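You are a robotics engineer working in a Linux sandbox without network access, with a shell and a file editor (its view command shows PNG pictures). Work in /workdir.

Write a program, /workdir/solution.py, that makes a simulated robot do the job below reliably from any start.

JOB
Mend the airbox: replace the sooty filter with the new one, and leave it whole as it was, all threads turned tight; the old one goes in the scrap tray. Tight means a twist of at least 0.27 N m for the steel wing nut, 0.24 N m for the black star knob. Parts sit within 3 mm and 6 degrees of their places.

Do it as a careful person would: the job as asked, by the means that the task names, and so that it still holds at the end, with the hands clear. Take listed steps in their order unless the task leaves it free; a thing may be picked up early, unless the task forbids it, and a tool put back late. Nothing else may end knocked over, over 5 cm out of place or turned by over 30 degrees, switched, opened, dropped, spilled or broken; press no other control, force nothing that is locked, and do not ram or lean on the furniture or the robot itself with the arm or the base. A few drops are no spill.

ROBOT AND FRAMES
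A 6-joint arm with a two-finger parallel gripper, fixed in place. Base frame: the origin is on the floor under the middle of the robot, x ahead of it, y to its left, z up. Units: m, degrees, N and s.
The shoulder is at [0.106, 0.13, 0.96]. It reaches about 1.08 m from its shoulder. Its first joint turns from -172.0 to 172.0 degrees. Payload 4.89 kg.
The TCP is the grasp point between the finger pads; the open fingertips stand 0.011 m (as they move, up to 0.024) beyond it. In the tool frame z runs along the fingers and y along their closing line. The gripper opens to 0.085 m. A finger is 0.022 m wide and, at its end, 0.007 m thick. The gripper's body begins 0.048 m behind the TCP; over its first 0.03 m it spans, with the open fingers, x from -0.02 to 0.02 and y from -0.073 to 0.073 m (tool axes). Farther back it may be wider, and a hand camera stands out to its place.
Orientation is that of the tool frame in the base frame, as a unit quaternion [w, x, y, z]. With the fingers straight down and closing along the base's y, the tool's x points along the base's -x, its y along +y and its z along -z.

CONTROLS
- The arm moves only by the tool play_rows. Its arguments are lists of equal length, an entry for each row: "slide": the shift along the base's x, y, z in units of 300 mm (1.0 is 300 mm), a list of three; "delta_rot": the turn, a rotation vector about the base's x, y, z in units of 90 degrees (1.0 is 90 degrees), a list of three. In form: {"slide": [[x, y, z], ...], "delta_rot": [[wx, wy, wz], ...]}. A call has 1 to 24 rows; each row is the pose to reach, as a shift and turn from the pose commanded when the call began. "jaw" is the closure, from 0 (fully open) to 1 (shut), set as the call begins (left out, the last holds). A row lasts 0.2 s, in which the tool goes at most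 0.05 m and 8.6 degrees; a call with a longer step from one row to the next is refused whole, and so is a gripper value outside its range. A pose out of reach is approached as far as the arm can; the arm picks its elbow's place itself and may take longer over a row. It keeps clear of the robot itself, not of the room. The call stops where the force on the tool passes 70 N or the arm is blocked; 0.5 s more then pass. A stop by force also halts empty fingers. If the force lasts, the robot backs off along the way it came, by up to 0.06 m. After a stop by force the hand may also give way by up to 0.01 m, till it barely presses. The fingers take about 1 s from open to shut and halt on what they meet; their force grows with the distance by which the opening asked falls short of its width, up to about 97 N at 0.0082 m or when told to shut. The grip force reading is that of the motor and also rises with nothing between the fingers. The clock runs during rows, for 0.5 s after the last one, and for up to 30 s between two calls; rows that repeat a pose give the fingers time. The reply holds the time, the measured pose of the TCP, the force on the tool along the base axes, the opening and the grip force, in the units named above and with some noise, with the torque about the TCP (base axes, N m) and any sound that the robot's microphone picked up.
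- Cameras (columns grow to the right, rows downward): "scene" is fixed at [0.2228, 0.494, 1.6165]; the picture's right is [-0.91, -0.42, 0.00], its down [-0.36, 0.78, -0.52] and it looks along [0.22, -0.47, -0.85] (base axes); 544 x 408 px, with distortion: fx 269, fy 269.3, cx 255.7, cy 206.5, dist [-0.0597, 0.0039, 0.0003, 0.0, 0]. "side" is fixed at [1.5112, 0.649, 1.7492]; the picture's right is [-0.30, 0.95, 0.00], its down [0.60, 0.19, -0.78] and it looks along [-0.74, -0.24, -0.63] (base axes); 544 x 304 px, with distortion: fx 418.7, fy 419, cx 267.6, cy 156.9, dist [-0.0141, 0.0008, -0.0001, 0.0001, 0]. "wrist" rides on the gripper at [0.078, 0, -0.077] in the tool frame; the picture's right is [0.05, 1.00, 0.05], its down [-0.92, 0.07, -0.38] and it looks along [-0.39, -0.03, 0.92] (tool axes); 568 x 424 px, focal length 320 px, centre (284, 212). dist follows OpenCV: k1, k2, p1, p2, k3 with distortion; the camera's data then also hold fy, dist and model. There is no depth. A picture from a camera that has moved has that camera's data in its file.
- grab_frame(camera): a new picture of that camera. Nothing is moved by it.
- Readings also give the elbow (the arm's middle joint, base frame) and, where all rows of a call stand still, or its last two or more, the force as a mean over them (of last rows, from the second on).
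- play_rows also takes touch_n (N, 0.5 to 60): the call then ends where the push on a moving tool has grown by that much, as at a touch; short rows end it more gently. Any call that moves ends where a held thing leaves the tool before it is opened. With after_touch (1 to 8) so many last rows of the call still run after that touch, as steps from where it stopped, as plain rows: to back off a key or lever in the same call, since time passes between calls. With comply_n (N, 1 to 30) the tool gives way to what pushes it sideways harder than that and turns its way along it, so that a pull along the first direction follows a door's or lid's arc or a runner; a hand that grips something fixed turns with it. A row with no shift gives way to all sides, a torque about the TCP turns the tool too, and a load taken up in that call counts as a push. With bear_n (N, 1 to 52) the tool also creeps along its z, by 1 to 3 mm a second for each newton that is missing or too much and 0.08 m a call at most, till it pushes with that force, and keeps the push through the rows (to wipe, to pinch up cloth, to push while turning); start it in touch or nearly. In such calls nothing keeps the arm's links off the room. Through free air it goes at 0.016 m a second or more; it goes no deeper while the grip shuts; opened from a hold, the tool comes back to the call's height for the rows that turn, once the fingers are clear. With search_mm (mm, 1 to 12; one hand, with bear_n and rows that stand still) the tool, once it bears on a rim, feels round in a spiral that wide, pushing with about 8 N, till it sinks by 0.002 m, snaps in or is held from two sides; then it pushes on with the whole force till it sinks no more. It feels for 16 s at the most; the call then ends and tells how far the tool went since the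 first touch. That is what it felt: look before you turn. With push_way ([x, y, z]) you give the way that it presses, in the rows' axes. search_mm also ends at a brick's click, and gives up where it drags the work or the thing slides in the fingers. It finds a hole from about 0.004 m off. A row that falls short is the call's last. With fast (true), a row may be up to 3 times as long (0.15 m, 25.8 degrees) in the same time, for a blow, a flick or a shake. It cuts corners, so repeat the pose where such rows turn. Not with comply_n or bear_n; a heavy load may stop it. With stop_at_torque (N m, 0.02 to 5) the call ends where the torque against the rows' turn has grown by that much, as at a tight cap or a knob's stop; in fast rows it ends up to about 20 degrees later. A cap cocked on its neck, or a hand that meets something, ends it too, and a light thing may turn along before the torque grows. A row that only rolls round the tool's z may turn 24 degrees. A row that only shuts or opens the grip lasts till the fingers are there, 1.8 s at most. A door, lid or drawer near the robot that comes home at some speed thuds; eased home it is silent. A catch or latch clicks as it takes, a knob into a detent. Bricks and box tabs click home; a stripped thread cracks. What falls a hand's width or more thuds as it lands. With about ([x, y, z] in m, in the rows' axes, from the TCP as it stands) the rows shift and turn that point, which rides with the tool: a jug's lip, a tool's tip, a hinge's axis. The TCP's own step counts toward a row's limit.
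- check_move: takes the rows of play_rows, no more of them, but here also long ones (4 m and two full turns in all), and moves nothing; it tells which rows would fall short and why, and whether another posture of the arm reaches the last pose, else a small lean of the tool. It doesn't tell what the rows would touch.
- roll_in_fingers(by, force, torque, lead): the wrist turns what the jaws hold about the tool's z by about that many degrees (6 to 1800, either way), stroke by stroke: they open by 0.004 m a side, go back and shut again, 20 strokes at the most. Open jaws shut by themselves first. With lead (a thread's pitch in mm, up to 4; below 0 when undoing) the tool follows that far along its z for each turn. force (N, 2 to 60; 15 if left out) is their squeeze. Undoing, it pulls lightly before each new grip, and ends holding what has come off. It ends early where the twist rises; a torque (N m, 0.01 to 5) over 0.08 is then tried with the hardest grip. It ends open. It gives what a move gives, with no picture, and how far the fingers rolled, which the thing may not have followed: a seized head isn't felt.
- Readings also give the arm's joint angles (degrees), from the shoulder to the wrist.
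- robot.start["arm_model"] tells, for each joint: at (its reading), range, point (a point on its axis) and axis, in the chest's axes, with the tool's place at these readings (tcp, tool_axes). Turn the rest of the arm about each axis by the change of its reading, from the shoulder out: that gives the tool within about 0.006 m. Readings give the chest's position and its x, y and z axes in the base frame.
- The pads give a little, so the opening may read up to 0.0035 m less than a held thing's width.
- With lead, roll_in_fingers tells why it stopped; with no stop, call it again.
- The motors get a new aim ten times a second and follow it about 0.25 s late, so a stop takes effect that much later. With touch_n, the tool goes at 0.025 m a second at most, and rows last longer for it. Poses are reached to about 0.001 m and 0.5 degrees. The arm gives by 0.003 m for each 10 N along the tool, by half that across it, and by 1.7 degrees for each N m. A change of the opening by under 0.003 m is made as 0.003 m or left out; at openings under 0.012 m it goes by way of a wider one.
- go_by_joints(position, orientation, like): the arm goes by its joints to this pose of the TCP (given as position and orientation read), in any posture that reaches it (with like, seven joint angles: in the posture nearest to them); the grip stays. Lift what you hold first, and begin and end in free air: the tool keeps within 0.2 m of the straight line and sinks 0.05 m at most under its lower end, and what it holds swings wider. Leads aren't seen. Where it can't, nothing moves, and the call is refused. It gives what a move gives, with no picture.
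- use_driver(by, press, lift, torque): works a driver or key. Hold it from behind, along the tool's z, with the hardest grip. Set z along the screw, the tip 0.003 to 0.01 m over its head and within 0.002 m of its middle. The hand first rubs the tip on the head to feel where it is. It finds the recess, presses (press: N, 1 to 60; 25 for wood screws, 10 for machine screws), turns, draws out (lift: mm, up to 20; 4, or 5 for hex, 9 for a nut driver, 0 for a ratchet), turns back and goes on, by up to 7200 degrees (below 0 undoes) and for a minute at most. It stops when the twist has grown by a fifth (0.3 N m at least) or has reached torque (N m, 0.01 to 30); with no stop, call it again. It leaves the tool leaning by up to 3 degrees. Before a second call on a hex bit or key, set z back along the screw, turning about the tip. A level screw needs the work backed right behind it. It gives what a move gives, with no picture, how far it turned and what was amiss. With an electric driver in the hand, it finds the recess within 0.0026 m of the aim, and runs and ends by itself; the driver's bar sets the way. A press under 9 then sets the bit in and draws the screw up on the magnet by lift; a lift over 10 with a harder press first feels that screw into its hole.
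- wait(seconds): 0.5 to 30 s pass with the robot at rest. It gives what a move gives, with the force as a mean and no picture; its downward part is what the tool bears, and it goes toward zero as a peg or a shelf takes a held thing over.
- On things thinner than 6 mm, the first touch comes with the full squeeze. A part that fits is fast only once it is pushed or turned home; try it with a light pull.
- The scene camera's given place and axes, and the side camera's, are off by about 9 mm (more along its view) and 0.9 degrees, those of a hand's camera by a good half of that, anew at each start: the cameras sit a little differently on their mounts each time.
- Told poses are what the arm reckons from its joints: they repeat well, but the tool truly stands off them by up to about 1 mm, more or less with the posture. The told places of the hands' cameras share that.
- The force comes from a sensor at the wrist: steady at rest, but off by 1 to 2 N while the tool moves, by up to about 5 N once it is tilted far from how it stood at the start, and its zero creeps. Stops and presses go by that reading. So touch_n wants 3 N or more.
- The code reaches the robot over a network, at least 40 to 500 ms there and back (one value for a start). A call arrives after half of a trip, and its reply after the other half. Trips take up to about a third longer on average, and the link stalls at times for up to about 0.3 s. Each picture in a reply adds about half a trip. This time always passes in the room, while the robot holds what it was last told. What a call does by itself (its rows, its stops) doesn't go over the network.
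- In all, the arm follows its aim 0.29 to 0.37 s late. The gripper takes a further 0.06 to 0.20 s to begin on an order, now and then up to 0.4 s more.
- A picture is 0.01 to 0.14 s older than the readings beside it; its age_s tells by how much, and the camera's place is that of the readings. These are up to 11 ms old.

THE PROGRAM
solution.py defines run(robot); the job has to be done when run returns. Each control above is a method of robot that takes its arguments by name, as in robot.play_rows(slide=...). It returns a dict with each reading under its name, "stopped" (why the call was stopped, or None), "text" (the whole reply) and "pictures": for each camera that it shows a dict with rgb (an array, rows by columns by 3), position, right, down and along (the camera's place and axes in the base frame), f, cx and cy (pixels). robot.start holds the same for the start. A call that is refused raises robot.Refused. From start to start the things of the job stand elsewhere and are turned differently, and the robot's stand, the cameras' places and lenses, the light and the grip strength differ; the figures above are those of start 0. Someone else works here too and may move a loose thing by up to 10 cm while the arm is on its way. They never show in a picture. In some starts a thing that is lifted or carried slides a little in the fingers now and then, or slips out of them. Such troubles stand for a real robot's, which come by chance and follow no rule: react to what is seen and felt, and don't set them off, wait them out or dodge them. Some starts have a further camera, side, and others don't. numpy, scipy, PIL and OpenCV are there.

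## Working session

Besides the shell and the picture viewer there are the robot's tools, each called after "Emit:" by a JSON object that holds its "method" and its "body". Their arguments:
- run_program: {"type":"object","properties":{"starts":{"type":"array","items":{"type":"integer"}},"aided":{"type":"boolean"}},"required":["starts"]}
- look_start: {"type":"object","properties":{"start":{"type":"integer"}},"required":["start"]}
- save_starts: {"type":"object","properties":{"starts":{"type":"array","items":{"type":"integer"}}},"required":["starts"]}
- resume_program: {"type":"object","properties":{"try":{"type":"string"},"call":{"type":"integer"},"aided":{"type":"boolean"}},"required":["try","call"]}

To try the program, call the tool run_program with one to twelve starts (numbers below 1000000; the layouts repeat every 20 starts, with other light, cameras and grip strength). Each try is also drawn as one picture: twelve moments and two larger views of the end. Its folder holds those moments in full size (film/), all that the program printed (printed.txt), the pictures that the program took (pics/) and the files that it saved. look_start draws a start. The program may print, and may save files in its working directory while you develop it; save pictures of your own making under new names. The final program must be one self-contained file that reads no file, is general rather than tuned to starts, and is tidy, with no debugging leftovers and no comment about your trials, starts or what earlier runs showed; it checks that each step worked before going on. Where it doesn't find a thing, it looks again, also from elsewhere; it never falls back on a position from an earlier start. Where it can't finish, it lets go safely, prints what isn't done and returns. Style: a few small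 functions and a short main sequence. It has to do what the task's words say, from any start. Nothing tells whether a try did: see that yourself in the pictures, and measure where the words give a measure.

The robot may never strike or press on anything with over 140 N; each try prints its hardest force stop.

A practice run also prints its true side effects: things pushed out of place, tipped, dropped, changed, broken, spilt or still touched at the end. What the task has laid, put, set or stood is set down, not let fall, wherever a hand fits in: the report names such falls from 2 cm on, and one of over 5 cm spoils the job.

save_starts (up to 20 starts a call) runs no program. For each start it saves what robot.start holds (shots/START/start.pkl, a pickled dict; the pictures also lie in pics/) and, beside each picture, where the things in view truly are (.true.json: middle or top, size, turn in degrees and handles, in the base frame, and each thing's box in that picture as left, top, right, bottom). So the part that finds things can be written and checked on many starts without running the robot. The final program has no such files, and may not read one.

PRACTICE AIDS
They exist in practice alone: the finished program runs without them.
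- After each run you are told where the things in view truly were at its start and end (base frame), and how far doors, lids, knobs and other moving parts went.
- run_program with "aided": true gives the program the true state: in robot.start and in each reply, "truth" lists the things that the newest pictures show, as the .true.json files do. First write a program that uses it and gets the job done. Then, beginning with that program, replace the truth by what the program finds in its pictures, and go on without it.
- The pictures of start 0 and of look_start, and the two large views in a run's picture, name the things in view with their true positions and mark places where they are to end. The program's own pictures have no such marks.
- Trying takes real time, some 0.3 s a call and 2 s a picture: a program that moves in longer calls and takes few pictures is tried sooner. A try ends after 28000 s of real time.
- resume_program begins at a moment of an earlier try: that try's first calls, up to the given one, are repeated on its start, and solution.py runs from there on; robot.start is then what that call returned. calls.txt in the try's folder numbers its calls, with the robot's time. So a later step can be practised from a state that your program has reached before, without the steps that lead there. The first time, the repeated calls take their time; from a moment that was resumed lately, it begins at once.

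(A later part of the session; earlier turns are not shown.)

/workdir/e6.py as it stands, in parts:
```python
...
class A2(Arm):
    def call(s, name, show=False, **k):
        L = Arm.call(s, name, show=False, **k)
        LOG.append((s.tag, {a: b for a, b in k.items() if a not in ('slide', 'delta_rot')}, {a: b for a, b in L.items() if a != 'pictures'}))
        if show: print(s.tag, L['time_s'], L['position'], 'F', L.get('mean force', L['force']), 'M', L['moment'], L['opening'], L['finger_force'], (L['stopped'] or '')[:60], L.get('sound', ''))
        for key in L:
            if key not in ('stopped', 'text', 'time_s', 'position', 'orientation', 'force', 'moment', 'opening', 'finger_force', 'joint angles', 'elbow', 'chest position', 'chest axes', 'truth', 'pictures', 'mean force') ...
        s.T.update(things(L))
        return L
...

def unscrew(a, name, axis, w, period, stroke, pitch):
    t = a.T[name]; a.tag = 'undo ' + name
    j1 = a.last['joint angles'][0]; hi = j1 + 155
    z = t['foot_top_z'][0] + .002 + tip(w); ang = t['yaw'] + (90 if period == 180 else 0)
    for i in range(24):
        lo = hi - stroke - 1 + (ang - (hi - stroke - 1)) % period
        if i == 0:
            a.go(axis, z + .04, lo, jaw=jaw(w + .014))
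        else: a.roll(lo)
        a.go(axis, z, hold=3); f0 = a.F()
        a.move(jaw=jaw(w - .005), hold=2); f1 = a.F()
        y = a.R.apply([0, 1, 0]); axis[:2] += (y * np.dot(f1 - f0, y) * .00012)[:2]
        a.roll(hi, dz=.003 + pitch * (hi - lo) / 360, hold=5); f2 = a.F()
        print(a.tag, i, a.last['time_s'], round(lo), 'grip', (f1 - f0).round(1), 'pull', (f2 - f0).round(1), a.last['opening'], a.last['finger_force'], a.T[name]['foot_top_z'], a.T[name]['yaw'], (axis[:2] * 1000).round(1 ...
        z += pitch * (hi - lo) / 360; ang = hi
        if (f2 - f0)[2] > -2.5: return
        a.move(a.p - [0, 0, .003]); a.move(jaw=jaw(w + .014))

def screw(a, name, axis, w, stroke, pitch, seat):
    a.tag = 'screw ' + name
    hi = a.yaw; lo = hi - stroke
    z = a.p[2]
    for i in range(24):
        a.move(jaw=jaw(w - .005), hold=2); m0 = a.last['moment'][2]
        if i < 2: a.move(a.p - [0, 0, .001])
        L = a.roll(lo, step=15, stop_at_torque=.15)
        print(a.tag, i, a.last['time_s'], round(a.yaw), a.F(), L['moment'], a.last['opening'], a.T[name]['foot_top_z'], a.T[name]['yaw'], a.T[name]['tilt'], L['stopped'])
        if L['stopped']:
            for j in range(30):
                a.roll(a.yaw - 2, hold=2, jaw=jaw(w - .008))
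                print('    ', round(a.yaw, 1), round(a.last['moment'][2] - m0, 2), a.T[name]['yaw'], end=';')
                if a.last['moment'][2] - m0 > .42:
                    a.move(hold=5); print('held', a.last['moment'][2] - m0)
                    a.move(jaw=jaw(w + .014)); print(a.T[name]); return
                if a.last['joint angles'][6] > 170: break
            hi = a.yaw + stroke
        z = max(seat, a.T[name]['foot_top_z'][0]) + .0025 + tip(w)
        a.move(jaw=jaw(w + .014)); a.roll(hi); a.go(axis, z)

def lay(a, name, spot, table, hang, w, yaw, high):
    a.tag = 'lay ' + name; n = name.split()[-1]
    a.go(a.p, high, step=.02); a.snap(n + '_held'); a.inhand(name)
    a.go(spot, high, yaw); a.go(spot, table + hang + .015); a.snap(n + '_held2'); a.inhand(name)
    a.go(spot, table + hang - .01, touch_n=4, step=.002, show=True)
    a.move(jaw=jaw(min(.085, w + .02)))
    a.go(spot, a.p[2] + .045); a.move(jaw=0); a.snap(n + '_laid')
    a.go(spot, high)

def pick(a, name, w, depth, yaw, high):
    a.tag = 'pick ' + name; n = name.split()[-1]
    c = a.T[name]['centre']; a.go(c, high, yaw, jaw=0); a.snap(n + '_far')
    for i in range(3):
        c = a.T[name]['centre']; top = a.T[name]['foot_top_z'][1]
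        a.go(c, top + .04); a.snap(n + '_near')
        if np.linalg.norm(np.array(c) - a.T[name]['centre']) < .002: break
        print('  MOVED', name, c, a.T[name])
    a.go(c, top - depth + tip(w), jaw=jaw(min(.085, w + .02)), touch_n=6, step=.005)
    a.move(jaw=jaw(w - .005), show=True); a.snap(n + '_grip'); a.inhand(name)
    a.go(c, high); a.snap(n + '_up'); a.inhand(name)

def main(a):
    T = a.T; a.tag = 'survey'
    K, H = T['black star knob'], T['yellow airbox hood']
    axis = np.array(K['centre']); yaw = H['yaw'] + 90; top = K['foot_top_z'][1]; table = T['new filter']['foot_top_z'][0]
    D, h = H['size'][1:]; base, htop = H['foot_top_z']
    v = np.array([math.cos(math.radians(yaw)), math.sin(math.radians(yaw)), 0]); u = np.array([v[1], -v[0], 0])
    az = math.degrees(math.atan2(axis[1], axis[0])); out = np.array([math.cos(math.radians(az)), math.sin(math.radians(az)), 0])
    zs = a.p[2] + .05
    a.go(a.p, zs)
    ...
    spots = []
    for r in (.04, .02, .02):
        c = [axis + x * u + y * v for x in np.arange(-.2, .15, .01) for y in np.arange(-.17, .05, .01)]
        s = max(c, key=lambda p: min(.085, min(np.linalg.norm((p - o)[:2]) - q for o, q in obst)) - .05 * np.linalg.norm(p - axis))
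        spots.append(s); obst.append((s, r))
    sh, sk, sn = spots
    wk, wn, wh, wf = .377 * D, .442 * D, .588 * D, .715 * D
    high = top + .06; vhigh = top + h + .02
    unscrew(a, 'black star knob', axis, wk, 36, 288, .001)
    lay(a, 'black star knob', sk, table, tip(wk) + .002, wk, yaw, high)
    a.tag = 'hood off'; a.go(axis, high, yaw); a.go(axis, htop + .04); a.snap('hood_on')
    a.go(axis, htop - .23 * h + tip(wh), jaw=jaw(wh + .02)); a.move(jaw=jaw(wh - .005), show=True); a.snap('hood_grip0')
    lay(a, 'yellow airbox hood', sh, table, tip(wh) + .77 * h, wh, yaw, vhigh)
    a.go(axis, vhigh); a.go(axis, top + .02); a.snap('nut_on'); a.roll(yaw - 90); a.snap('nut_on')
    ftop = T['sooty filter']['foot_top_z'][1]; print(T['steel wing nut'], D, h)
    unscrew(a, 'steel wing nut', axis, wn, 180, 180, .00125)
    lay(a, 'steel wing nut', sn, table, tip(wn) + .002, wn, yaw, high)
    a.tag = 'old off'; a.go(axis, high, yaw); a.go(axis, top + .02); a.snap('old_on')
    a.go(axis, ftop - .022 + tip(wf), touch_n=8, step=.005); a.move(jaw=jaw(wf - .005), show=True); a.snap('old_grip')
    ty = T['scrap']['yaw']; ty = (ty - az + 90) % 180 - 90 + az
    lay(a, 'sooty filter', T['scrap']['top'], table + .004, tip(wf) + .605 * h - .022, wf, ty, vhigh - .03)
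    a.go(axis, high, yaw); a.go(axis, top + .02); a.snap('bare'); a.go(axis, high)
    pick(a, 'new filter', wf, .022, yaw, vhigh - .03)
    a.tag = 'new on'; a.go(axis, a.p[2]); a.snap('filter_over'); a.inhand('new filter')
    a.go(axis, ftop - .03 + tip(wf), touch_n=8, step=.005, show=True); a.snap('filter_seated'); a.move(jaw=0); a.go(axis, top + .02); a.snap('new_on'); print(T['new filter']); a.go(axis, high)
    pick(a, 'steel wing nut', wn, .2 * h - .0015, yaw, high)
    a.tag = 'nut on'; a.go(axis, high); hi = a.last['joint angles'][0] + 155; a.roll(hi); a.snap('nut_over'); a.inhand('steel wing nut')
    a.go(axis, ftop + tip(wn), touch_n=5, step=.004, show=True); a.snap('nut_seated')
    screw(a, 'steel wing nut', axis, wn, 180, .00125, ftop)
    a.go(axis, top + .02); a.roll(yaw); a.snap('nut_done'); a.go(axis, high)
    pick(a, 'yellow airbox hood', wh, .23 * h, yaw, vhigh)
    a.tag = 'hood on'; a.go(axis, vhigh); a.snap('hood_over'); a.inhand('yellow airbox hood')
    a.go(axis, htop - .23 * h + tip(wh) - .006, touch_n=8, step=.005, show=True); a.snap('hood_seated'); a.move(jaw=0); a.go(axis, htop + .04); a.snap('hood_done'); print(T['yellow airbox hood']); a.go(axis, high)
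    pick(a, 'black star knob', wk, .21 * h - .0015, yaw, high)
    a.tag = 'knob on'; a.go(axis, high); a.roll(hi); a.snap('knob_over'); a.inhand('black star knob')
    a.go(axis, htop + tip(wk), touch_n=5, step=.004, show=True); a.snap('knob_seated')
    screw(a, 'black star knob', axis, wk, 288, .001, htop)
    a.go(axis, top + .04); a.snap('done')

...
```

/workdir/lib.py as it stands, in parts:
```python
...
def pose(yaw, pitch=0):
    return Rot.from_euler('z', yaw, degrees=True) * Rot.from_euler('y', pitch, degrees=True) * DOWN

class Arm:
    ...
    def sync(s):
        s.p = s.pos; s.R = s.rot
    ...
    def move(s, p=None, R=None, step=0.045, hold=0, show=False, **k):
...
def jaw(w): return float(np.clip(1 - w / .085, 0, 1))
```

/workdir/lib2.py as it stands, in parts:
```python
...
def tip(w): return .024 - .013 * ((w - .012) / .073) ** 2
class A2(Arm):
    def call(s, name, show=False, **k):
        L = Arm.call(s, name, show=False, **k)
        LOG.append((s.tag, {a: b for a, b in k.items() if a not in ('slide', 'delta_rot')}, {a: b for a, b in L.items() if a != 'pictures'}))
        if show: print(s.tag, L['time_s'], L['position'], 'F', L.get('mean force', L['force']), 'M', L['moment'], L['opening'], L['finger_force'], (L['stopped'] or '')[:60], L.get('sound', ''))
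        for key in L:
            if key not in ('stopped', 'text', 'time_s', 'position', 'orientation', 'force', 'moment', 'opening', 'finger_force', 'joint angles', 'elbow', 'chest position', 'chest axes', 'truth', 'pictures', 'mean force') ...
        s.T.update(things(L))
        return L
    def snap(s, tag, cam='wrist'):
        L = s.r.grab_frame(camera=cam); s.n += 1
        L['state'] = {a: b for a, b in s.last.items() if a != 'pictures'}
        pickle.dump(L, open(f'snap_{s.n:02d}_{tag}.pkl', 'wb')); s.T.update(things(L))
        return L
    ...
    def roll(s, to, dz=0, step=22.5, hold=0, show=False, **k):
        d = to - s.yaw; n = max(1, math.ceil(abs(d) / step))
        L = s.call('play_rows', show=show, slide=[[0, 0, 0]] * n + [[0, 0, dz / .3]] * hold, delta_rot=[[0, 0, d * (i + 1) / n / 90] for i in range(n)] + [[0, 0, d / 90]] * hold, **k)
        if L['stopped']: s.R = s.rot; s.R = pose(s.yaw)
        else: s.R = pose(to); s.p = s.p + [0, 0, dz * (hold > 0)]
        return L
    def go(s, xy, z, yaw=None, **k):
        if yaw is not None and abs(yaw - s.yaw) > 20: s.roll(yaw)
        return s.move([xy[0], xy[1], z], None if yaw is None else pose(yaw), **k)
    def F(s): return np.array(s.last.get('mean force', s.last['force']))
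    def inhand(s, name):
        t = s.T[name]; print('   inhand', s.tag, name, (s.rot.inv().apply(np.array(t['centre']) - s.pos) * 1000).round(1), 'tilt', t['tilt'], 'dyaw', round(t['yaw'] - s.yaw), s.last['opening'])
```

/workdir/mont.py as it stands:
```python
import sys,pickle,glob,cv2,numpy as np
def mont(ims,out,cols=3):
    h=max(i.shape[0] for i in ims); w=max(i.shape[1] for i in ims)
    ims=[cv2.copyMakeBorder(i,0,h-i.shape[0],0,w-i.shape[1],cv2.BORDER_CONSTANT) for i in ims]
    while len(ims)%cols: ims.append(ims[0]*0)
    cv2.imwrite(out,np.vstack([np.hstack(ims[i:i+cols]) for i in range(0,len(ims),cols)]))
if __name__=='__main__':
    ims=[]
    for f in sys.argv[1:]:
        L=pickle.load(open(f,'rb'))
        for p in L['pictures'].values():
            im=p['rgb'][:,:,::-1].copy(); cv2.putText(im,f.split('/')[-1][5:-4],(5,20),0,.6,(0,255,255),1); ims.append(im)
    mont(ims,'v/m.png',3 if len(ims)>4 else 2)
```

```bash
cd /workdir
python3 - <<'E'
s=open('e6.py').read()
s=s.replace("and not key.startswith('joints allow')","and not key.startswith(('joints allow','stopped in'))")
s=s.replace("""    def go(s, xy, z, yaw=None, **k):
        if yaw is not None and abs(yaw - s.yaw) > 20: s.roll(yaw)
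        return s.move([xy[0], xy[1], z], None if yaw is None else pose(yaw), **k)
""","""    def go(s, xy, z, yaw=None, lean=0, **k):
        if yaw is not None and abs(yaw - s.yaw) > 20 and s.R.apply([0, 0, 1])[2] < -.9995: s.roll(yaw)
        return s.move([xy[0], xy[1], z], None if yaw is None else pose(yaw, -lean), **k)
""")
s=s.replace("def unscrew(","""def need(p, z):
    r = math.sqrt((p[0] - .06) ** 2 + p[1] ** 2 - .134 ** 2)
    for l in range(0, 40, 3):
        c, s = math.cos(math.radians(l)), math.sin(math.radians(l))
        if math.hypot(r - .1 * c - .242 * s, z + .242 * c - .1 * s - .96) < .805: break
    return l
def azim(p): return math.degrees(math.atan2(p[1], p[0] - .06))

def unscrew(""")
s=s.replace("""    for i in range(24):
        lo = hi""","""    total = 0
    for i in range(24):
        lo = hi""").replace("hi = j1 + 155","hi = j1 + stroke / 2")
s=s.replace("""        a.move(jaw=jaw(w - .005), hold=2); f1 = a.F()
        y = a.R.apply([0, 1, 0]); axis[:2] += (y * np.dot(f1 - f0, y) * .00012)[:2]
""","""        a.move(jaw=1); f1 = a.F()
""")
s=s.replace("""        print(a.tag, i, a.last['time_s'], round(lo), 'grip', (f1 - f0).round(1), 'pull', (f2 - f0).round(1), a.last['opening'], a.last['finger_force'], a.T[name]['foot_top_z'], a.T[name]['yaw'], (axis[:2] * 1000).round(1))
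""","""        print(a.tag, i, a.last['time_s'], round(lo), 'grip', (f1 - f0).round(1), 'pull', (f2 - f0).round(1), a.last['opening'], a.last['finger_force'])
""")
s=s.replace("""> -2.5: return
        a.move(a.p - [0, 0, .003]); a.move(jaw=jaw(w + .014))""","""> -2.5:
            a.snap(name.split()[-1] + '_free'); print('FREE', name, total, a.T[name]['foot_top_z'], t['foot_top_z']); return total
        total += hi - lo
        a.move(jaw=jaw(w + .012))""")
i=s.index("def screw("); j=s.index("def lay(")
s=s[:i]+'''def screw(a, name, axis, w, stroke, pitch, seat, total):
    a.tag = 'screw ' + name
    hi = a.yaw; lo = hi - stroke
    z = a.p[2]; done = 0
    for i in range(20):
        a.move(jaw=jaw(w - .006))
        if a.last['finger_force'] < 5 or a.last['opening'] < w - .003: raise Exception('no grip')
        if i < 2: a.move(a.p - [0, 0, .001])
        if done + stroke < total - 300: L = a.roll(lo, stop_at_torque=.15)
        else:
            for q in (2, 1, 0):
                L = a.roll(lo + q * stroke / 3, step=5, stop_at_torque=.08)
                if L['stopped']: break
        done += hi - a.yaw
        print(a.tag, i, a.last['time_s'], round(done), round(total), a.F(), L['moment'], a.last['opening'], L['stopped'])
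        z = seat + max(0, total - done) / 360 * pitch + .002 + tip(w)
        a.move(jaw=jaw(w + .012))
        if L['stopped']:
            a.go(axis, z, a.yaw + (10 if stroke == 180 else 0), hold=2); m0 = a.last['moment'][2]
            a.move(jaw=1); print('TIGHT', name, m0, a.last['moment'][2], a.last['opening'], end=': ')
            for j in range(24):
                a.roll(a.yaw - 2, step=1)
                print(round(a.last['moment'][2] - m0, 2), end=' ')
                if a.last['moment'][2] - m0 > .38: break
            print(a.last['opening'])
            a.move(jaw=jaw(w + .012)); return
        a.roll(hi); a.go(axis, z)

'''+s[j:]
s=s.replace("def lay(a, name, spot, table, hang, w, yaw, high):","def lay(a, name, spot, table, hang, w, yaw, high, lean=0):")
s=s.replace("a.go(spot, high, yaw); a.go(spot, table + hang + .015)","a.go(a.p, high, yaw, lean); high = high if not lean else table + .16; a.go((a.p + spot) / 2, a.p[2]); a.go(spot, high); a.go(spot, table + hang + .015)")
s=s.replace("def pick(a, name, w, depth, yaw, high):","def pick(a, name, w, depth, yaw, high):\n    lean = 0; high0 = high; p0 = a.p\n    if need(a.T[name]['centre'], high): high = a.T[name]['centre'][2] + .13; lean = need(a.T[name]['centre'], high) + 3; yaw = azim(a.T[name]['centre']); a.go((p0 + a.T[name]['centre']) / 2, p0[2], yaw, lean)")
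s=s.replace("a.go(c, high, yaw, jaw=0)","a.go(c, high, yaw, lean, jaw=0)")
s=s.replace("a.go(c, high); a.snap(n + '_up'); a.inhand(name)","a.go(c, high); a.snap(n + '_up'); a.inhand(name)\n    if lean: a.go((p0 + c) / 2, high0)")
s=s.replace("    unscrew(a, 'black","    nk = unscrew(a, 'black").replace("    unscrew(a, 'steel","    nn = unscrew(a, 'steel").replace(".00125, ftop)",".00125, ftop, nn)").replace(".001, htop)",".001, htop, nk)").replace("288","252")
s=s.replace("""    a.go(axis, ftop - .022 + tip(wf), touch_n=8""","""    fd = min(.022, tip(wf) + .045 - .54 * h); S = T['scrap']['top']; lean = need(S, table + .16) + 3 if need(S, vhigh) else 0
    ty = T['scrap']['yaw']; ty = (ty - az + 90) % 180 - 90 + az
    if lean: ty = azim(S); a.go(axis, top + .02, yaw, lean)
    a.go(axis, ftop - fd + tip(wf), touch_n=8""")
s=s.replace("""    ty = T['scrap']['yaw']; ty = (ty - az + 90) % 180 - 90 + az
    lay(a, 'sooty filter', T['scrap']['top'], table + .004, tip(wf) + .605 * h - .022, wf, ty, vhigh - .03)
    a.go(axis, high, yaw);""","""    lay(a, 'sooty filter', T['scrap']['top'], table + .004, tip(wf) + .605 * h - fd, wf, ty, vhigh - .03, lean)
    a.go((axis + a.p) / 2, high); a.go(axis, high, yaw);""")
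s=s.replace("wf, .022, yaw, vhigh - .03)","wf, fd, yaw, vhigh - .03)").replace("ftop - .03 + tip(wf)","ftop - fd - .005 + tip(wf)")
s=s.replace("a.go(axis, a.p[2]); a.snap('filter_over')","a.go(axis, a.p[2]); a.move(R=Rot.from_euler('z', yaw - a.yaw, degrees=True) * a.R); a.snap('filter_over')")
s=s.replace("a.move(jaw=0); a.go(axis, top + .02); a.snap('new_on'); print(T['new filter']);","a.move(jaw=0); a.go(axis, top + .02); a.go(axis, top + .02, yaw); a.snap('new_on'); print(T['new filter']);")
s=s.replace("hi = a.last['joint angles'][0] + 155; a.roll(hi)","hi = a.last['joint angles'][0] + 126; a.roll(hi - 36)")
s=s.replace("""'dyaw', round(t['yaw'] - s.yaw), s.last['opening'])""","""'dyaw', round(t['yaw'] - s.yaw), s.last['opening'], s.last['finger_force'])
        if s.last['finger_force'] < 3:
            print('LOST', name); s.call('wait', seconds=2); s.go(s.p, s.p[2] + .03, jaw=0); s.snap('lost'); s.snap('lost', 'scene'); print(s.T[name]); raise Exception('lost')""")
s=s.replace("""    a.go(axis, ftop + tip(wn), touch_n=5, step=.004, show=True);""","""    seat(a, 'steel wing nut', axis, ftop + tip(wn), .02);""").replace("""    a.go(axis, htop + tip(wk), touch_n=5, step=.004, show=True);""","""    seat(a, 'black star knob', axis, htop + tip(wk), .009);""")
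s=s.replace("def main(a):","""def seat(a, name, axis, z, lim):
    xy = axis + a.pos - a.T[name]['centre']; a.go(xy, a.p[2])
    a.go(xy, z, touch_n=5, step=.004, show=True); print('SEAT', name, round(a.p[2] - z, 4))
    if a.p[2] - z > lim:
        L = a.move(hold=3, bear_n=8, search_mm=4, show=True); a.sync(); print('SEAT2', name, round(a.p[2] - z, 4))

def main(a):""")
open('e6.py','w').write(s)
E
cat lib.py e6.py > solution.py; python3 -m py_compile solution.py
```

```text
(no output)
```

Emit:
{"method": "run_program", "body": {"starts": [1,2,6,13,18,19], "aided": true}}

```text
start 1: the program ran to its end; ended at 720 s after 417 calls; force stops 0; side effects: af wing was turned back after it was tightened; picture: runs/013_start1/film.png
truly, at the start (base frame, m): new filter middle [0.711, 0.496, 0.749], turned -71.0 degrees; yellow airbox hood middle [0.555, 0.468, 0.825], turned 43.0 degrees; black star knob middle [0.555, 0.468, 0.876], turned 40.0 degrees; scrap top [0.672, 0.67, 0.729], turned 37.0 degrees
truly, at the end (base frame, m): new filter middle [0.555, 0.468, 0.809], turned -71.0 degrees; yellow airbox hood middle [0.556, 0.468, 0.825], turned 43.0 degrees; black star knob middle [0.555, 0.468, 0.874], turned 120.0 degrees; sooty filter middle [0.672, 0.671, 0.754], turned -42.0 degrees; scrap top [0.672, 0.67, 0.729], turned 37.0 degrees; airbox leaflet middle [0.424, 0.698, 0.844], turned 42.0 degrees; scrap tray middle [0.672, 0.67, 0.74], turned 37.0 degrees; white rope pulley middle [0.836, 0.757, 0.737], turned 33.0 degrees
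18.8
   inhand hood on yellow airbox hood [ 0.1  0.1 41.1] tilt 0 dyaw -90 0.0448 18.7
hood on 507.7 [0.5558, 0.4681, 0.8668] F [-0.4, -0.2, 2.2] M [-0.06, 0.09, 0.02] 0.0448 18.5  
hood on 508.8 [0.5558, 0.4681, 0.8667] F [0.0, 0.1, 0.2] M [0.02, -0.07, 0.01] 0.0448 19.3 stopped in row 1: the force on the tool changed by as much a 
{'name': 'yellow airbox hood', 'centre': [0.556, 0.468, 0.825], 'size': [0.076, 0.076, 0.081], 'yaw': 43.0, 'tilt': 0, 'foot_top_z': [0.784, 0.866]}
pick black star knob 519.8 [0.4981, 0.293, 0.7498] F [-0.15, 0.17, -0.57] M [-0.03, -0.01, 0.05] 0.0284 18.7  
   inhand pick black star knob black star knob [ 0.6 -0.7 16.8] tilt 0 dyaw -180 0.0284 18.7
   inhand pick black star knob black star knob [ 1.6 -0.2 16.2] tilt 0 dyaw -180 0.0284 19.2
   inhand knob on black star knob [ 0.3 -0.5 16.6] tilt 0 dyaw -180 0.0284 19.3
knob on 528.5 [0.5539, 0.468, 0.8997] F [-0.6, -0.1, -0.2] M [0.06, -0.08, 0.01] 0.0284 18.8 stopped in row 13: the force on the tool changed by as much  
SEAT black star knob 0.0104
knob on 533.9 [0.5539, 0.4691, 0.8966] F [-0.75, 2.12, 6.87] M [-0.09, -0.04, 0.04] 0.0284 19.0 stopped in row 4: it sank and bears again, or is held from t 
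  !! knob on the tool went since the first touch [-0.0001, 0.0009, 0.0001]
stopped: stopped in row 4: it sank and bears again, or is held from two sides; the commanded pose is now the measured one
SEAT2 black star knob 0.0073
screw black star knob 0 538.8 252 1487 [ 1.7 -6.3  3.1] [-0.21, 0.08, 0.03] 0.0284 None
screw black star knob 1 550.4 504 1487 [0.7 0.4 2.2] [-0.03, 0.02, 0.03] 0.0284 None
screw black star knob 2 561.6 756 1487 [ 0.2  0.1 -3.2] [-0.01, 0.0, 0.03] 0.0284 None
screw black star knob 3 573.0 1008 1487 [ 0.   0.8 -3.1] [-0.11, -0.05, 0.03] 0.0284 None
screw black star knob 4 598.7 1260 1487 [-0.6 -0.1 -3.9] [-0.03, -0.05, 0.03] 0.0284 None
screw black star knob 5 622.1 1512 1487 [-0.3 -0.2 -3.1] [-0.02, 0.0, 0.04] 0.0284 None
screw black star knob 6 643.4 1764 1487 [-0.7 -0.3 -3.7] [0.0, -0.07, 0.04] 0.0284 None
screw black star knob 7 666.7 2016 1487 [ 0.1  0.4 -0.1] [-0.06, -0.01, 0.02] 0.0284 None
screw black star knob 8 689.5 2268 1487 [-0.3 -0.3 -3.4] [-0.01, 0.0, 0.03] 0.0284 None
screw black star knob 9 703.2 2361 1487 [-0.1  0.8 -0.5] [-0.01, 0.18, -0.1] 0.0284 stopped in row 4: the torque grew by the amount asked; the commanded pose is now the measured one
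TIGHT black star knob 0.0 0.08 0.0284: 0.18 0.19 0.24 0.26 0.24 0.27 0.31 0.23 0.32 0.49 0.0288

start 2: the program ran to its end; ended at 637 s after 416 calls; force stops 0; side effects: the hand isn't clear of af knob; picture: runs/013_start2/film.png
truly, at the start (base frame, m): new filter middle [0.508, 0.409, 0.638], turned -139.0 degrees; yellow airbox hood middle [0.398, 0.473, 0.707], turned 39.0 degrees; black star knob middle [0.398, 0.473, 0.752], turned -93.0 degrees; scrap top [0.527, 0.619, 0.62], turned 34.0 degrees
truly, at the end (base frame, m): new filter middle [0.398, 0.472, 0.693], turned -139.0 degrees; yellow airbox hood middle [0.396, 0.473, 0.709], turned 14.0 degrees; black star knob middle [0.398, 0.473, 0.753], turned 128.0 degrees; sooty filter middle [0.525, 0.619, 0.642], turned -56.0 degrees; scrap top [0.528, 0.619, 0.62], turned 34.0 degrees; airbox leaflet middle [0.251, 0.65, 0.733], turned 40.0 degrees; scrap tray middle [0.528, 0.619, 0.63], turned 34.0 degrees; gold friction plate middle [0.711, 0.622, 0.621], turned 12.0 degrees
truly, parts that move: door lever turns from 0 (shut) to 40 (open) degrees: -0 at the start, -0 to -0 on the way, -0 at the end
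eel wing nut 13 511.8 2520 2175 [ 3.7 -8.2  0.5] [-0.31, 0.03, 0.04] 0.0343 None
screw steel wing nut 14 522.7 2590 2175 [ 2.9 -1.9  0.3] [0.14, 0.09, -0.05] 0.0343 stopped in row 4: the torque grew by the amount asked; the commanded pose is now the measured one
TIGHT steel wing nut 0.03 0.15 0.0332: 0.17 0.22 0.07 -0.06 0.31 -0.03 0.3 0.39 0.0325
pick yellow airbox hood 546.5 [0.4322, 0.3054, 0.6928] F [-0.3, 0.02, 0.11] M [0.06, -0.06, 0.02] 0.0452 36.7  
   inhand pick yellow airbox hood yellow airbox hood [-0.5 -0.4 40.8] tilt 0 dyaw -90 0.0452 36.7
   inhand pick yellow airbox hood yellow airbox hood [-0.1 -0.8 40.3] tilt 0 dyaw -90 0.0452 37.4
   inhand hood on yellow airbox hood [-1.3 -0.4 40.3] tilt 0 dyaw -90 0.0452 37.6
hood on 554.5 [0.3988, 0.4739, 0.7596] F [-0.8, -0.7, 0.7] M [0.07, -0.05, 0.03] 0.0452 37.2 stopped in row 21: the force on the tool changed by as much  
{'name': 'yellow airbox hood', 'centre': [0.396, 0.472, 0.709], 'size': [0.077, 0.077, 0.072], 'yaw': 44.0, 'tilt': 4, 'foot_top_z': [0.67, 0.748]}
pick black star knob 564.9 [0.2888, 0.3203, 0.6418] F [0.0, -0.02, 0.15] M [0.05, -0.04, 0.02] 0.0287 35.7  
   inhand pick black star knob black star knob [ 0.3  0.  17.8] tilt 0 dyaw 36 0.0287 35.7
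   inhand pick black star knob black star knob [-0.5 -0.6 17.1] tilt 0 dyaw 36 0.0287 36.3
   inhand knob on black star knob [-1.3 -1.  17.4] tilt 0 dyaw -324 0.0287 35.9
knob on 573.5 [0.399, 0.4715, 0.7768] F [-0.5, 0.3, 0.1] M [-0.01, -0.07, 0.03] 0.0287 35.4 stopped in row 14: the force on the tool changed by as much  
SEAT black star knob 0.0105
knob on 579.8 [0.3982, 0.4719, 0.7733] F [-1.58, -0.36, 6.85] M [0.05, 0.0, 0.02] 0.0287 36.2 stopped in row 4: it sank and bears again, or is held from t 
  !! knob on the tool went since the first touch [-0.0008, 0.0002, -0.0035]
stopped: stopped in row 4: it sank and bears again, or is held from two sides; the commanded pose is now the measured one
SEAT2 black star knob 0.007
screw black star knob 0 585.3 252 1485 [-2.2  1.9  0. ] [0.25, 0.0, 0.04] 0.0287 None
screw black star knob 1 595.8 504 1485 [-0.8 -1.1  2. ] [0.28, 0.08, 0.02] 0.0287 None
screw black star knob 2 605.6 748 1485 [-1.  -0.6 -0.2] [-0.09, -0.04, -0.01] 0.0287 stopped in row 12: the torque grew by the amount asked; the commanded pose is now the measured one
TIGHT black star knob 0.01 -0.01 0.0287: 0.04 0.03 0.0 0.02 0.03 0.02 0.02 0.02 0.02 0.02 0.02 0.02 0.0 0.02 0.02 0.03 0.03 0.0 0.03 0.02 0.03 0.02 0.02 0.01 0.0287

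start 6: the program ran to its end; ended at 800 s after 434 calls; force stops 0; side effects: none; picture: runs/013_start6/film.png
truly, at the start (base frame, m): new filter middle [0.625, 0.75, 0.628], turned -50.0 degrees; yellow airbox hood middle [0.405, 0.653, 0.698], turned 51.0 degrees; black star knob middle [0.405, 0.653, 0.745], turned 51.0 degrees; scrap top [0.468, 0.826, 0.608], turned 53.0 degrees; airbox leaflet middle [0.237, 0.834, 0.723], turned 50.0 degrees
truly, at the end (base frame, m): new filter middle [0.405, 0.652, 0.683], turned 36.0 degrees; yellow airbox hood middle [0.405, 0.652, 0.698], turned 49.0 degrees; black star knob middle [0.405, 0.653, 0.745], turned -69.0 degrees; sooty filter middle [0.467, 0.825, 0.632], turned -27.0 degrees; scrap top [0.468, 0.826, 0.608], turned 53.0 degrees; scrap tray middle [0.468, 0.826, 0.618], turned 53.0 degrees; airbox leaflet middle [0.237, 0.834, 0.723], turned 50.0 degrees; gold friction plate middle [0.741, 0.877, 0.609], turned -1.0 degrees
.24 0.28 0.28 0.34 0.39 0.0359
  MOVED yellow airbox hood [0.498, 0.513, 0.643] {'name': 'yellow airbox hood', 'centre': [0.439, 0.523, 0.643], 'size': [0.082, 0.082, 0.077], 'yaw': 51.0, 'tilt': 0, 'foot_top_z': [0.605, 0.682]}
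pick yellow airbox hood 603.5 [0.4419, 0.5218, 0.6857] F [-0.01, -0.79, 0.3] M [0.07, 0.01, 0.0] 0.0477 43.5  
   inhand pick yellow airbox hood yellow airbox hood [-1.7  0.3 42.7] tilt 0 dyaw -90 0.0477 43.5
   inhand pick yellow airbox hood yellow airbox hood [-1.7  0.5 42.6] tilt 0 dyaw -90 0.0477 43.4
   inhand hood on yellow airbox hood [-2.1  0.4 42.9] tilt 0 dyaw -90 0.0477 42.8
hood on 613.0 [0.4081, 0.6518, 0.7529] F [0.1, -0.7, -0.9] M [0.08, 0.02, 0.0] 0.0477 42.4 stopped in row 23: the force on the tool changed by as much  
{'name': 'yellow airbox hood', 'centre': [0.405, 0.652, 0.698], 'size': [0.082, 0.082, 0.077], 'yaw': 49.0, 'tilt': 0, 'foot_top_z': [0.66, 0.737]}
pick black star knob 627.0 [0.5706, 0.6218, 0.6296] F [0.26, -0.36, -0.54] M [0.06, 0.05, 0.02] 0.0308 44.2  
   inhand pick black star knob black star knob [ 0.1 -0.3 16.6] tilt 0 dyaw -288 0.0308 44.2
   inhand pick black star knob black star knob [-0.4 -0.2 16.2] tilt 0 dyaw -288 0.0308 43.8
   inhand knob on black star knob [-0.3  0.1 13.9] tilt 0 dyaw -288 0.0304 44.2
knob on 639.1 [0.4056, 0.653, 0.7679] F [0.1, -0.6, 0.1] M [0.06, 0.02, 0.01] 0.0304 43.9 stopped in row 14: the force on the tool changed by as much  
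SEAT black star knob 0.0078
screw black star knob 0 644.8 252 1747 [ 3.1 -6.1  0.1] [0.04, -0.1, 0.0] 0.0304 None
screw black star knob 1 656.9 504 1747 [ 4.2 -4.9 -0.4] [-0.01, -0.03, 0.03] 0.0308 None
screw black star knob 2 668.4 756 1747 [ 4.7 -7.5 -0.4] [0.28, 0.08, 0.01] 0.0308 None
screw black star knob 3 679.8 1008 1747 [ 7.2 -5.2 -0.6] [0.05, -0.12, 0.01] 0.0308 None
screw black star knob 4 691.2 1260 1747 [ 5.3 -7.7 -0.1] [0.23, -0.01, 0.02] 0.0308 None
screw black star knob 5 713.2 1512 1747 [ 4.8 -6.1 -0.3] [-0.03, -0.13, 0.02] 0.0308 None
screw black star knob 6 734.4 1764 1747 [ 5.4 -6.9 -0.4] [0.23, 0.09, 0.03] 0.0308 None
screw black star knob 7 755.9 2016 1747 [ 5.  -7.   0.3] [-0.02, -0.04, 0.03] 0.0308 None
screw black star knob 8 768.1 2087 1747 [ 2.1  2.6 -0.5] [0.17, 0.46, -0.1] 0.0308 stopped in row 16: the torque grew by the amount asked; the commanded pose is now the measured one
TIGHT black star knob 0.0 -0.02 0.0308: -0.04 0.02 0.07 0.14 0.08 0.22 -0.12 -0.05 -0.02 0.24 0.01 0.36 0.33 0.33 0.04 0.3 0.46 0.0308

start 13: the program ran to its end; ended at 682 s after 400 calls; force stops 0; side effects: none; picture: runs/013_start13/film.png
truly, at the start (base frame, m): new filter middle [0.691, 0.521, 0.742], turned -148.0 degrees; yellow airbox hood middle [0.506, 0.441, 0.811], turned 40.0 degrees; black star knob middle [0.506, 0.441, 0.857], turned -126.0 degrees; scrap top [0.624, 0.625, 0.723], turned 71.0 degrees
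truly, at the end (base frame, m): new filter middle [0.506, 0.441, 0.796], turned -148.0 degrees; yellow airbox hood middle [0.506, 0.441, 0.811], turned 40.0 degrees; black star knob middle [0.506, 0.441, 0.856], turned 73.0 degrees; sooty filter middle [0.624, 0.625, 0.745], turned -19.0 degrees; scrap top [0.624, 0.625, 0.723], turned 71.0 degrees; airbox leaflet middle [0.309, 0.591, 0.837], turned 44.0 degrees; scrap tray middle [0.624, 0.625, 0.733], turned 71.0 degrees; gold friction plate middle [0.864, 0.585, 0.723], turned 72.0 degrees; white rope pulley middle [0.791, 0.733, 0.731], turned 36.0 degrees
 -0.5  1.1] [-0.46, 0.28, -0.08] 0.0319 stopped in row 8: the torque grew by the amount asked; the commanded pose is now the measured one
TIGHT steel wing nut 0.02 0.14 0.0319: 0.18 0.18 0.21 0.15 0.18 0.26 0.13 0.37 0.27 0.32 0.44 0.0319
pick yellow airbox hood 484.9 [0.5692, 0.2875, 0.7984] F [-0.5, -0.27, 0.08] M [0.0, -0.1, 0.02] 0.0425 57.3  
   inhand pick yellow airbox hood yellow airbox hood [ 1.  -0.2 42.4] tilt 0 dyaw -90 0.0425 57.3
   inhand pick yellow airbox hood yellow airbox hood [ 0.5  0.5 41.5] tilt 0 dyaw -90 0.0425 57.1
   inhand hood on yellow airbox hood [ 0.2 -0.4 42. ] tilt 0 dyaw -90 0.0425 57.0
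hood on 494.4 [0.5057, 0.4411, 0.8534] F [-0.3, 0.3, 1.2] M [-0.05, -0.03, 0.03] 0.0425 57.2 stopped in row 23: the force on the tool changed by as much  
{'name': 'yellow airbox hood', 'centre': [0.506, 0.441, 0.811], 'size': [0.072, 0.072, 0.074], 'yaw': 40.0, 'tilt': 0, 'foot_top_z': [0.774, 0.848]}
pick black star knob 508.0 [0.6632, 0.3783, 0.7444] F [0.02, 0.0, 0.76] M [-0.03, 0.05, 0.04] 0.0271 57.0  
   inhand pick black star knob black star knob [ 1.5  0.2 17.4] tilt 0 dyaw 37 0.0271 57.0
   inhand pick black star knob black star knob [ 1.2 -0.  17.4] tilt 0 dyaw 37 0.0271 57.4
   inhand knob on black star knob [ 1.6  0.1 17.5] tilt 0 dyaw -323 0.0271 57.1
knob on 516.8 [0.5045, 0.4421, 0.8785] F [-0.1, 0.6, 0.3] M [-0.02, -0.07, 0.02] 0.0271 56.8 stopped in row 14: the force on the tool changed by as much  
SEAT black star knob 0.0071
screw black star knob 0 521.7 252 1509 [ 4.1 -4.6  0.4] [0.0, -0.02, 0.03] 0.0271 None
screw black star knob 1 532.9 504 1509 [-0.1  0.   0.4] [-0.08, -0.01, 0.03] 0.0271 None
screw black star knob 2 544.5 756 1509 [-0.6 -0.1 -0.2] [-0.02, -0.07, 0.0] 0.0271 None
screw black star knob 3 555.9 1008 1509 [-0.1 -0.2  0.1] [-0.03, 0.0, 0.03] 0.0271 None
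screw black star knob 4 575.3 1260 1509 [-0.1 -0.5  0.1] [0.04, 0.01, 0.03] 0.0271 None
screw black star knob 5 594.5 1512 1509 [0.3 0.2 0.1] [-0.06, 0.04, 0.03] 0.0271 None
screw black star knob 6 614.8 1764 1509 [-0.2 -0.2 -3. ] [-0.02, -0.06, 0.0] 0.0271 None
screw black star knob 7 635.7 2016 1509 [-0.2 -0.1  0.2] [-0.05, -0.03, 0.0] 0.0271 None
screw black star knob 8 658.2 2252 1509 [-0.3  0.9 -0.3] [-0.3, -0.45, -0.08] 0.0271 stopped in row 15: the torque grew by the amount asked; the commanded pose is now the measured one
TIGHT black star knob 0.0 -0.02 0.0271: -0.01 0.14 0.08 0.02 -0.01 0.06 -0.04 0.1 -0.03 0.1 0.06 0.27 0.35 0.2 0.23 0.4 0.0271

start 18: the program ran to its end; ended at 832 s after 398 calls; force stops 0; side effects: none; picture: runs/013_start18/film.png
truly, at the start (base frame, m): new filter middle [0.577, 0.451, 0.756], turned -22.0 degrees; yellow airbox hood middle [0.434, 0.416, 0.839], turned 39.0 degrees; black star knob middle [0.434, 0.416, 0.896], turned 115.0 degrees; scrap top [0.581, 0.621, 0.732], turned 28.0 degrees
truly, at the end (base frame, m): new filter middle [0.434, 0.416, 0.82], turned -22.0 degrees; yellow airbox hood middle [0.434, 0.416, 0.839], turned 39.0 degrees; black star knob middle [0.434, 0.416, 0.895], turned 47.0 degrees; sooty filter middle [0.582, 0.621, 0.761], turned -61.0 degrees; scrap top [0.582, 0.621, 0.732], turned 28.0 degrees; scrap tray middle [0.582, 0.621, 0.744], turned 28.0 degrees; airbox leaflet middle [0.246, 0.665, 0.856], turned 36.0 degrees
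.13, 0.05] 0.0399 None
screw steel wing nut 11 588.7 2099 1975 [-1.4 -2.2  2. ] [-0.08, 0.0, -0.1] 0.0399 stopped in row 12: the torque grew by the amount asked; the commanded pose is now the measured one
TIGHT steel wing nut 0.01 0.11 0.0399: 0.15 0.21 0.25 0.25 0.27 0.3 0.43 0.0399
pick yellow airbox hood 624.1 [0.4955, 0.2598, 0.8198] F [-0.08, -0.36, 2.43] M [0.1, -0.16, 0.03] 0.0528 30.0  
   inhand pick yellow airbox hood yellow airbox hood [ 0.2  0.7 44.8] tilt 0 dyaw -90 0.0528 30.0
   inhand pick yellow airbox hood yellow airbox hood [ 0.1 -0.5 45.6] tilt 0 dyaw -90 0.0528 29.7
   inhand hood on yellow airbox hood [ 0.2 -0.6 45.1] tilt 0 dyaw -90 0.0528 29.8
hood on 637.5 [0.4335, 0.4156, 0.9018] F [-0.1, -0.6, 0.1] M [0.09, -0.02, 0.02] 0.0528 30.0  
hood on 639.7 [0.4339, 0.4158, 0.8837] F [-0.4, -0.3, 1.6] M [0.07, -0.12, 0.02] 0.0528 29.2 stopped in row 5: the force on the tool changed by as much a 
{'name': 'yellow airbox hood', 'centre': [0.434, 0.416, 0.839], 'size': [0.09, 0.09, 0.093], 'yaw': 39.0, 'tilt': 0, 'foot_top_z': [0.792, 0.885]}
pick black star knob 655.6 [0.3651, 0.2459, 0.7531] F [-0.35, 0.09, 0.97] M [-0.07, -0.05, 0.01] 0.0339 25.0  
   inhand pick black star knob black star knob [ 0.5 -0.8 15.1] tilt 0 dyaw 0 0.0339 25.0
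   inhand pick black star knob black star knob [ 0.6  0.2 14.8] tilt 0 dyaw 0 0.0339 24.5
   inhand knob on black star knob [ 0.7 -0.  15.3] tilt 0 dyaw 0 0.0339 25.0
knob on 668.1 [0.4333, 0.4162, 0.9159] F [0.8, 0.5, 1.4] M [-0.07, 0.0, 0.01] 0.0339 24.8 stopped in row 15: the force on the tool changed by as much  
SEAT black star knob 0.0081
screw black star knob 0 675.4 252 1234 [ 3.2 -3.7  0. ] [-0.16, 0.23, 0.03] 0.0339 None
screw black star knob 1 689.0 504 1234 [ 0.2 -1.1  4.2] [0.16, 0.03, 0.03] 0.0339 None
screw black star knob 2 701.4 756 1234 [-0.1 -0.5  1. ] [0.04, 0.03, 0.03] 0.0339 None
screw black star knob 3 726.5 1008 1234 [-0.5 -1.5 -2.9] [0.15, -0.03, 0.04] 0.0339 None
screw black star knob 4 750.4 1260 1234 [ 0.3 -1.3 -2.8] [0.15, 0.07, 0.03] 0.0339 None
screw black star knob 5 774.2 1512 1234 [-1.2 -0.7 -1.8] [0.07, -0.14, 0.03] 0.0339 None
screw black star knob 6 797.4 1764 1234 [-0.3 -1.1  0.1] [0.13, -0.03, 0.03] 0.0339 None
screw black star knob 7 814.7 1902 1234 [-2.3 -1.2  1.4] [0.51, 0.02, -0.09] 0.0339 stopped in row 13: the torque grew by the amount asked; the commanded pose is now the measured one
TIGHT black star knob 0.01 -0.03 0.0339: 0.16 -0.08 0.24 0.22 0.35 0.39 0.0339

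start 19: the program ran to its end; ended at 889 s after 432 calls; force stops 0; side effects: none; picture: runs/013_start19/film.png
truly, at the start (base frame, m): new filter middle [0.607, 0.504, 0.86], turned -174.0 degrees; yellow airbox hood middle [0.412, 0.446, 0.952], turned 40.0 degrees; black star knob middle [0.412, 0.446, 1.013], turned 142.0 degrees; scrap top [0.54, 0.398, 0.834], turned 147.0 degrees
truly, at the end (base frame, m): new filter middle [0.412, 0.446, 0.932], turned -174.0 degrees; yellow airbox hood middle [0.412, 0.446, 0.952], turned 40.0 degrees; black star knob middle [0.412, 0.446, 1.012], turned 112.0 degrees; sooty filter middle [0.54, 0.398, 0.864], turned -118.0 degrees; scrap top [0.54, 0.398, 0.834], turned 147.0 degrees; scrap tray middle [0.54, 0.398, 0.846], turned 147.0 degrees; airbox leaflet middle [0.194, 0.622, 0.99], turned 45.0 degrees
0.0483 22.2  
   inhand pick yellow airbox hood yellow airbox hood [ 0.2  0.4 49.8] tilt 0 dyaw -90 0.0483 22.2
   inhand pick yellow airbox hood yellow airbox hood [ 0.9 -0.4 49.8] tilt 0 dyaw -90 0.0483 22.4
   inhand hood on yellow airbox hood [ 1.2  0.1 50.3] tilt 0 dyaw -90 0.0483 22.1
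hood on 710.5 [0.4127, 0.4466, 1.0254] F [0.2, 1.3, -0.2] M [-0.22, 0.02, 0.02] 0.0483 22.1  
hood on 712.9 [0.4127, 0.4467, 1.002] F [-0.3, 1.2, 0.7] M [-0.17, -0.02, 0.03] 0.0483 22.5 stopped in row 6: the force on the tool changed by as much a 
{'name': 'yellow airbox hood', 'centre': [0.413, 0.446, 0.952], 'size': [0.083, 0.083, 0.1], 'yaw': 40.0, 'tilt': 0, 'foot_top_z': [0.901, 1.002]}
pick black star knob 728.7 [0.2804, 0.3087, 0.8534] F [0.63, 0.94, 0.92] M [-0.11, 0.01, 0.03] 0.0308 22.4  
   inhand pick black star knob black star knob [ 0.3  0.8 13.4] tilt 0 dyaw -72 0.0308 22.4
   inhand pick black star knob black star knob [-0.7  0.1 13.5] tilt 0 dyaw -72 0.0308 22.1
   inhand knob on black star knob [-0.1 -0.3 14.5] tilt 0 dyaw -72 0.0308 22.2
knob on 741.5 [0.412, 0.4461, 1.0377] F [1.4, 1.7, -0.4] M [-0.15, 0.11, 0.01] 0.0308 22.6 stopped in row 14: the force on the tool changed by as much  
SEAT black star knob 0.0126
knob on 747.2 [0.4127, 0.4465, 1.032] F [1.29, 2.92, 7.03] M [-0.11, 0.0, -0.02] 0.0308 22.2 stopped in row 4: it sank and bears again, or is held from t 
  !! knob on the tool went since the first touch [0.0001, 0.0001, 0.0]
stopped: stopped in row 4: it sank and bears again, or is held from two sides; the commanded pose is now the measured one
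SEAT2 black star knob 0.0069
screw black star knob 0 754.9 252 1499 [-0.3 -3.5  3.1] [-0.12, -0.05, 0.04] 0.0308 None
screw black star knob 1 768.3 504 1499 [3.8 0.2 0.4] [-0.15, -0.02, 0.04] 0.0313 None
screw black star knob 2 780.6 756 1499 [ 1.  -1.4  1. ] [-0.14, -0.14, 0.05] 0.0313 None
screw black star knob 3 792.2 1008 1499 [ 3.6 -1.4  0.1] [-0.26, 0.0, 0.03] 0.0313 None
screw black star knob 4 813.8 1260 1499 [ 2.6 -0.8  0. ] [-0.24, -0.33, 0.02] 0.0313 None
screw black star knob 5 836.2 1512 1499 [ 2.8 -1.1  0. ] [-0.15, 0.02, 0.03] 0.0313 None
screw black star knob 6 860.1 1764 1499 [ 1.1 -1.6  0.2] [-0.15, -0.27, 0.06] 0.0313 None
screw black star knob 7 869.5 1767 1499 [1.6 2.  1. ] [-0.92, 0.35, -0.09] 0.0313 stopped in row 3: the torque grew by the amount asked; the commanded pose is now the measured one
TIGHT black star knob 0.0 -0.03 0.0313: 0.17 0.16 0.09 0.17 0.13 0.32 0.39 0.0308
```

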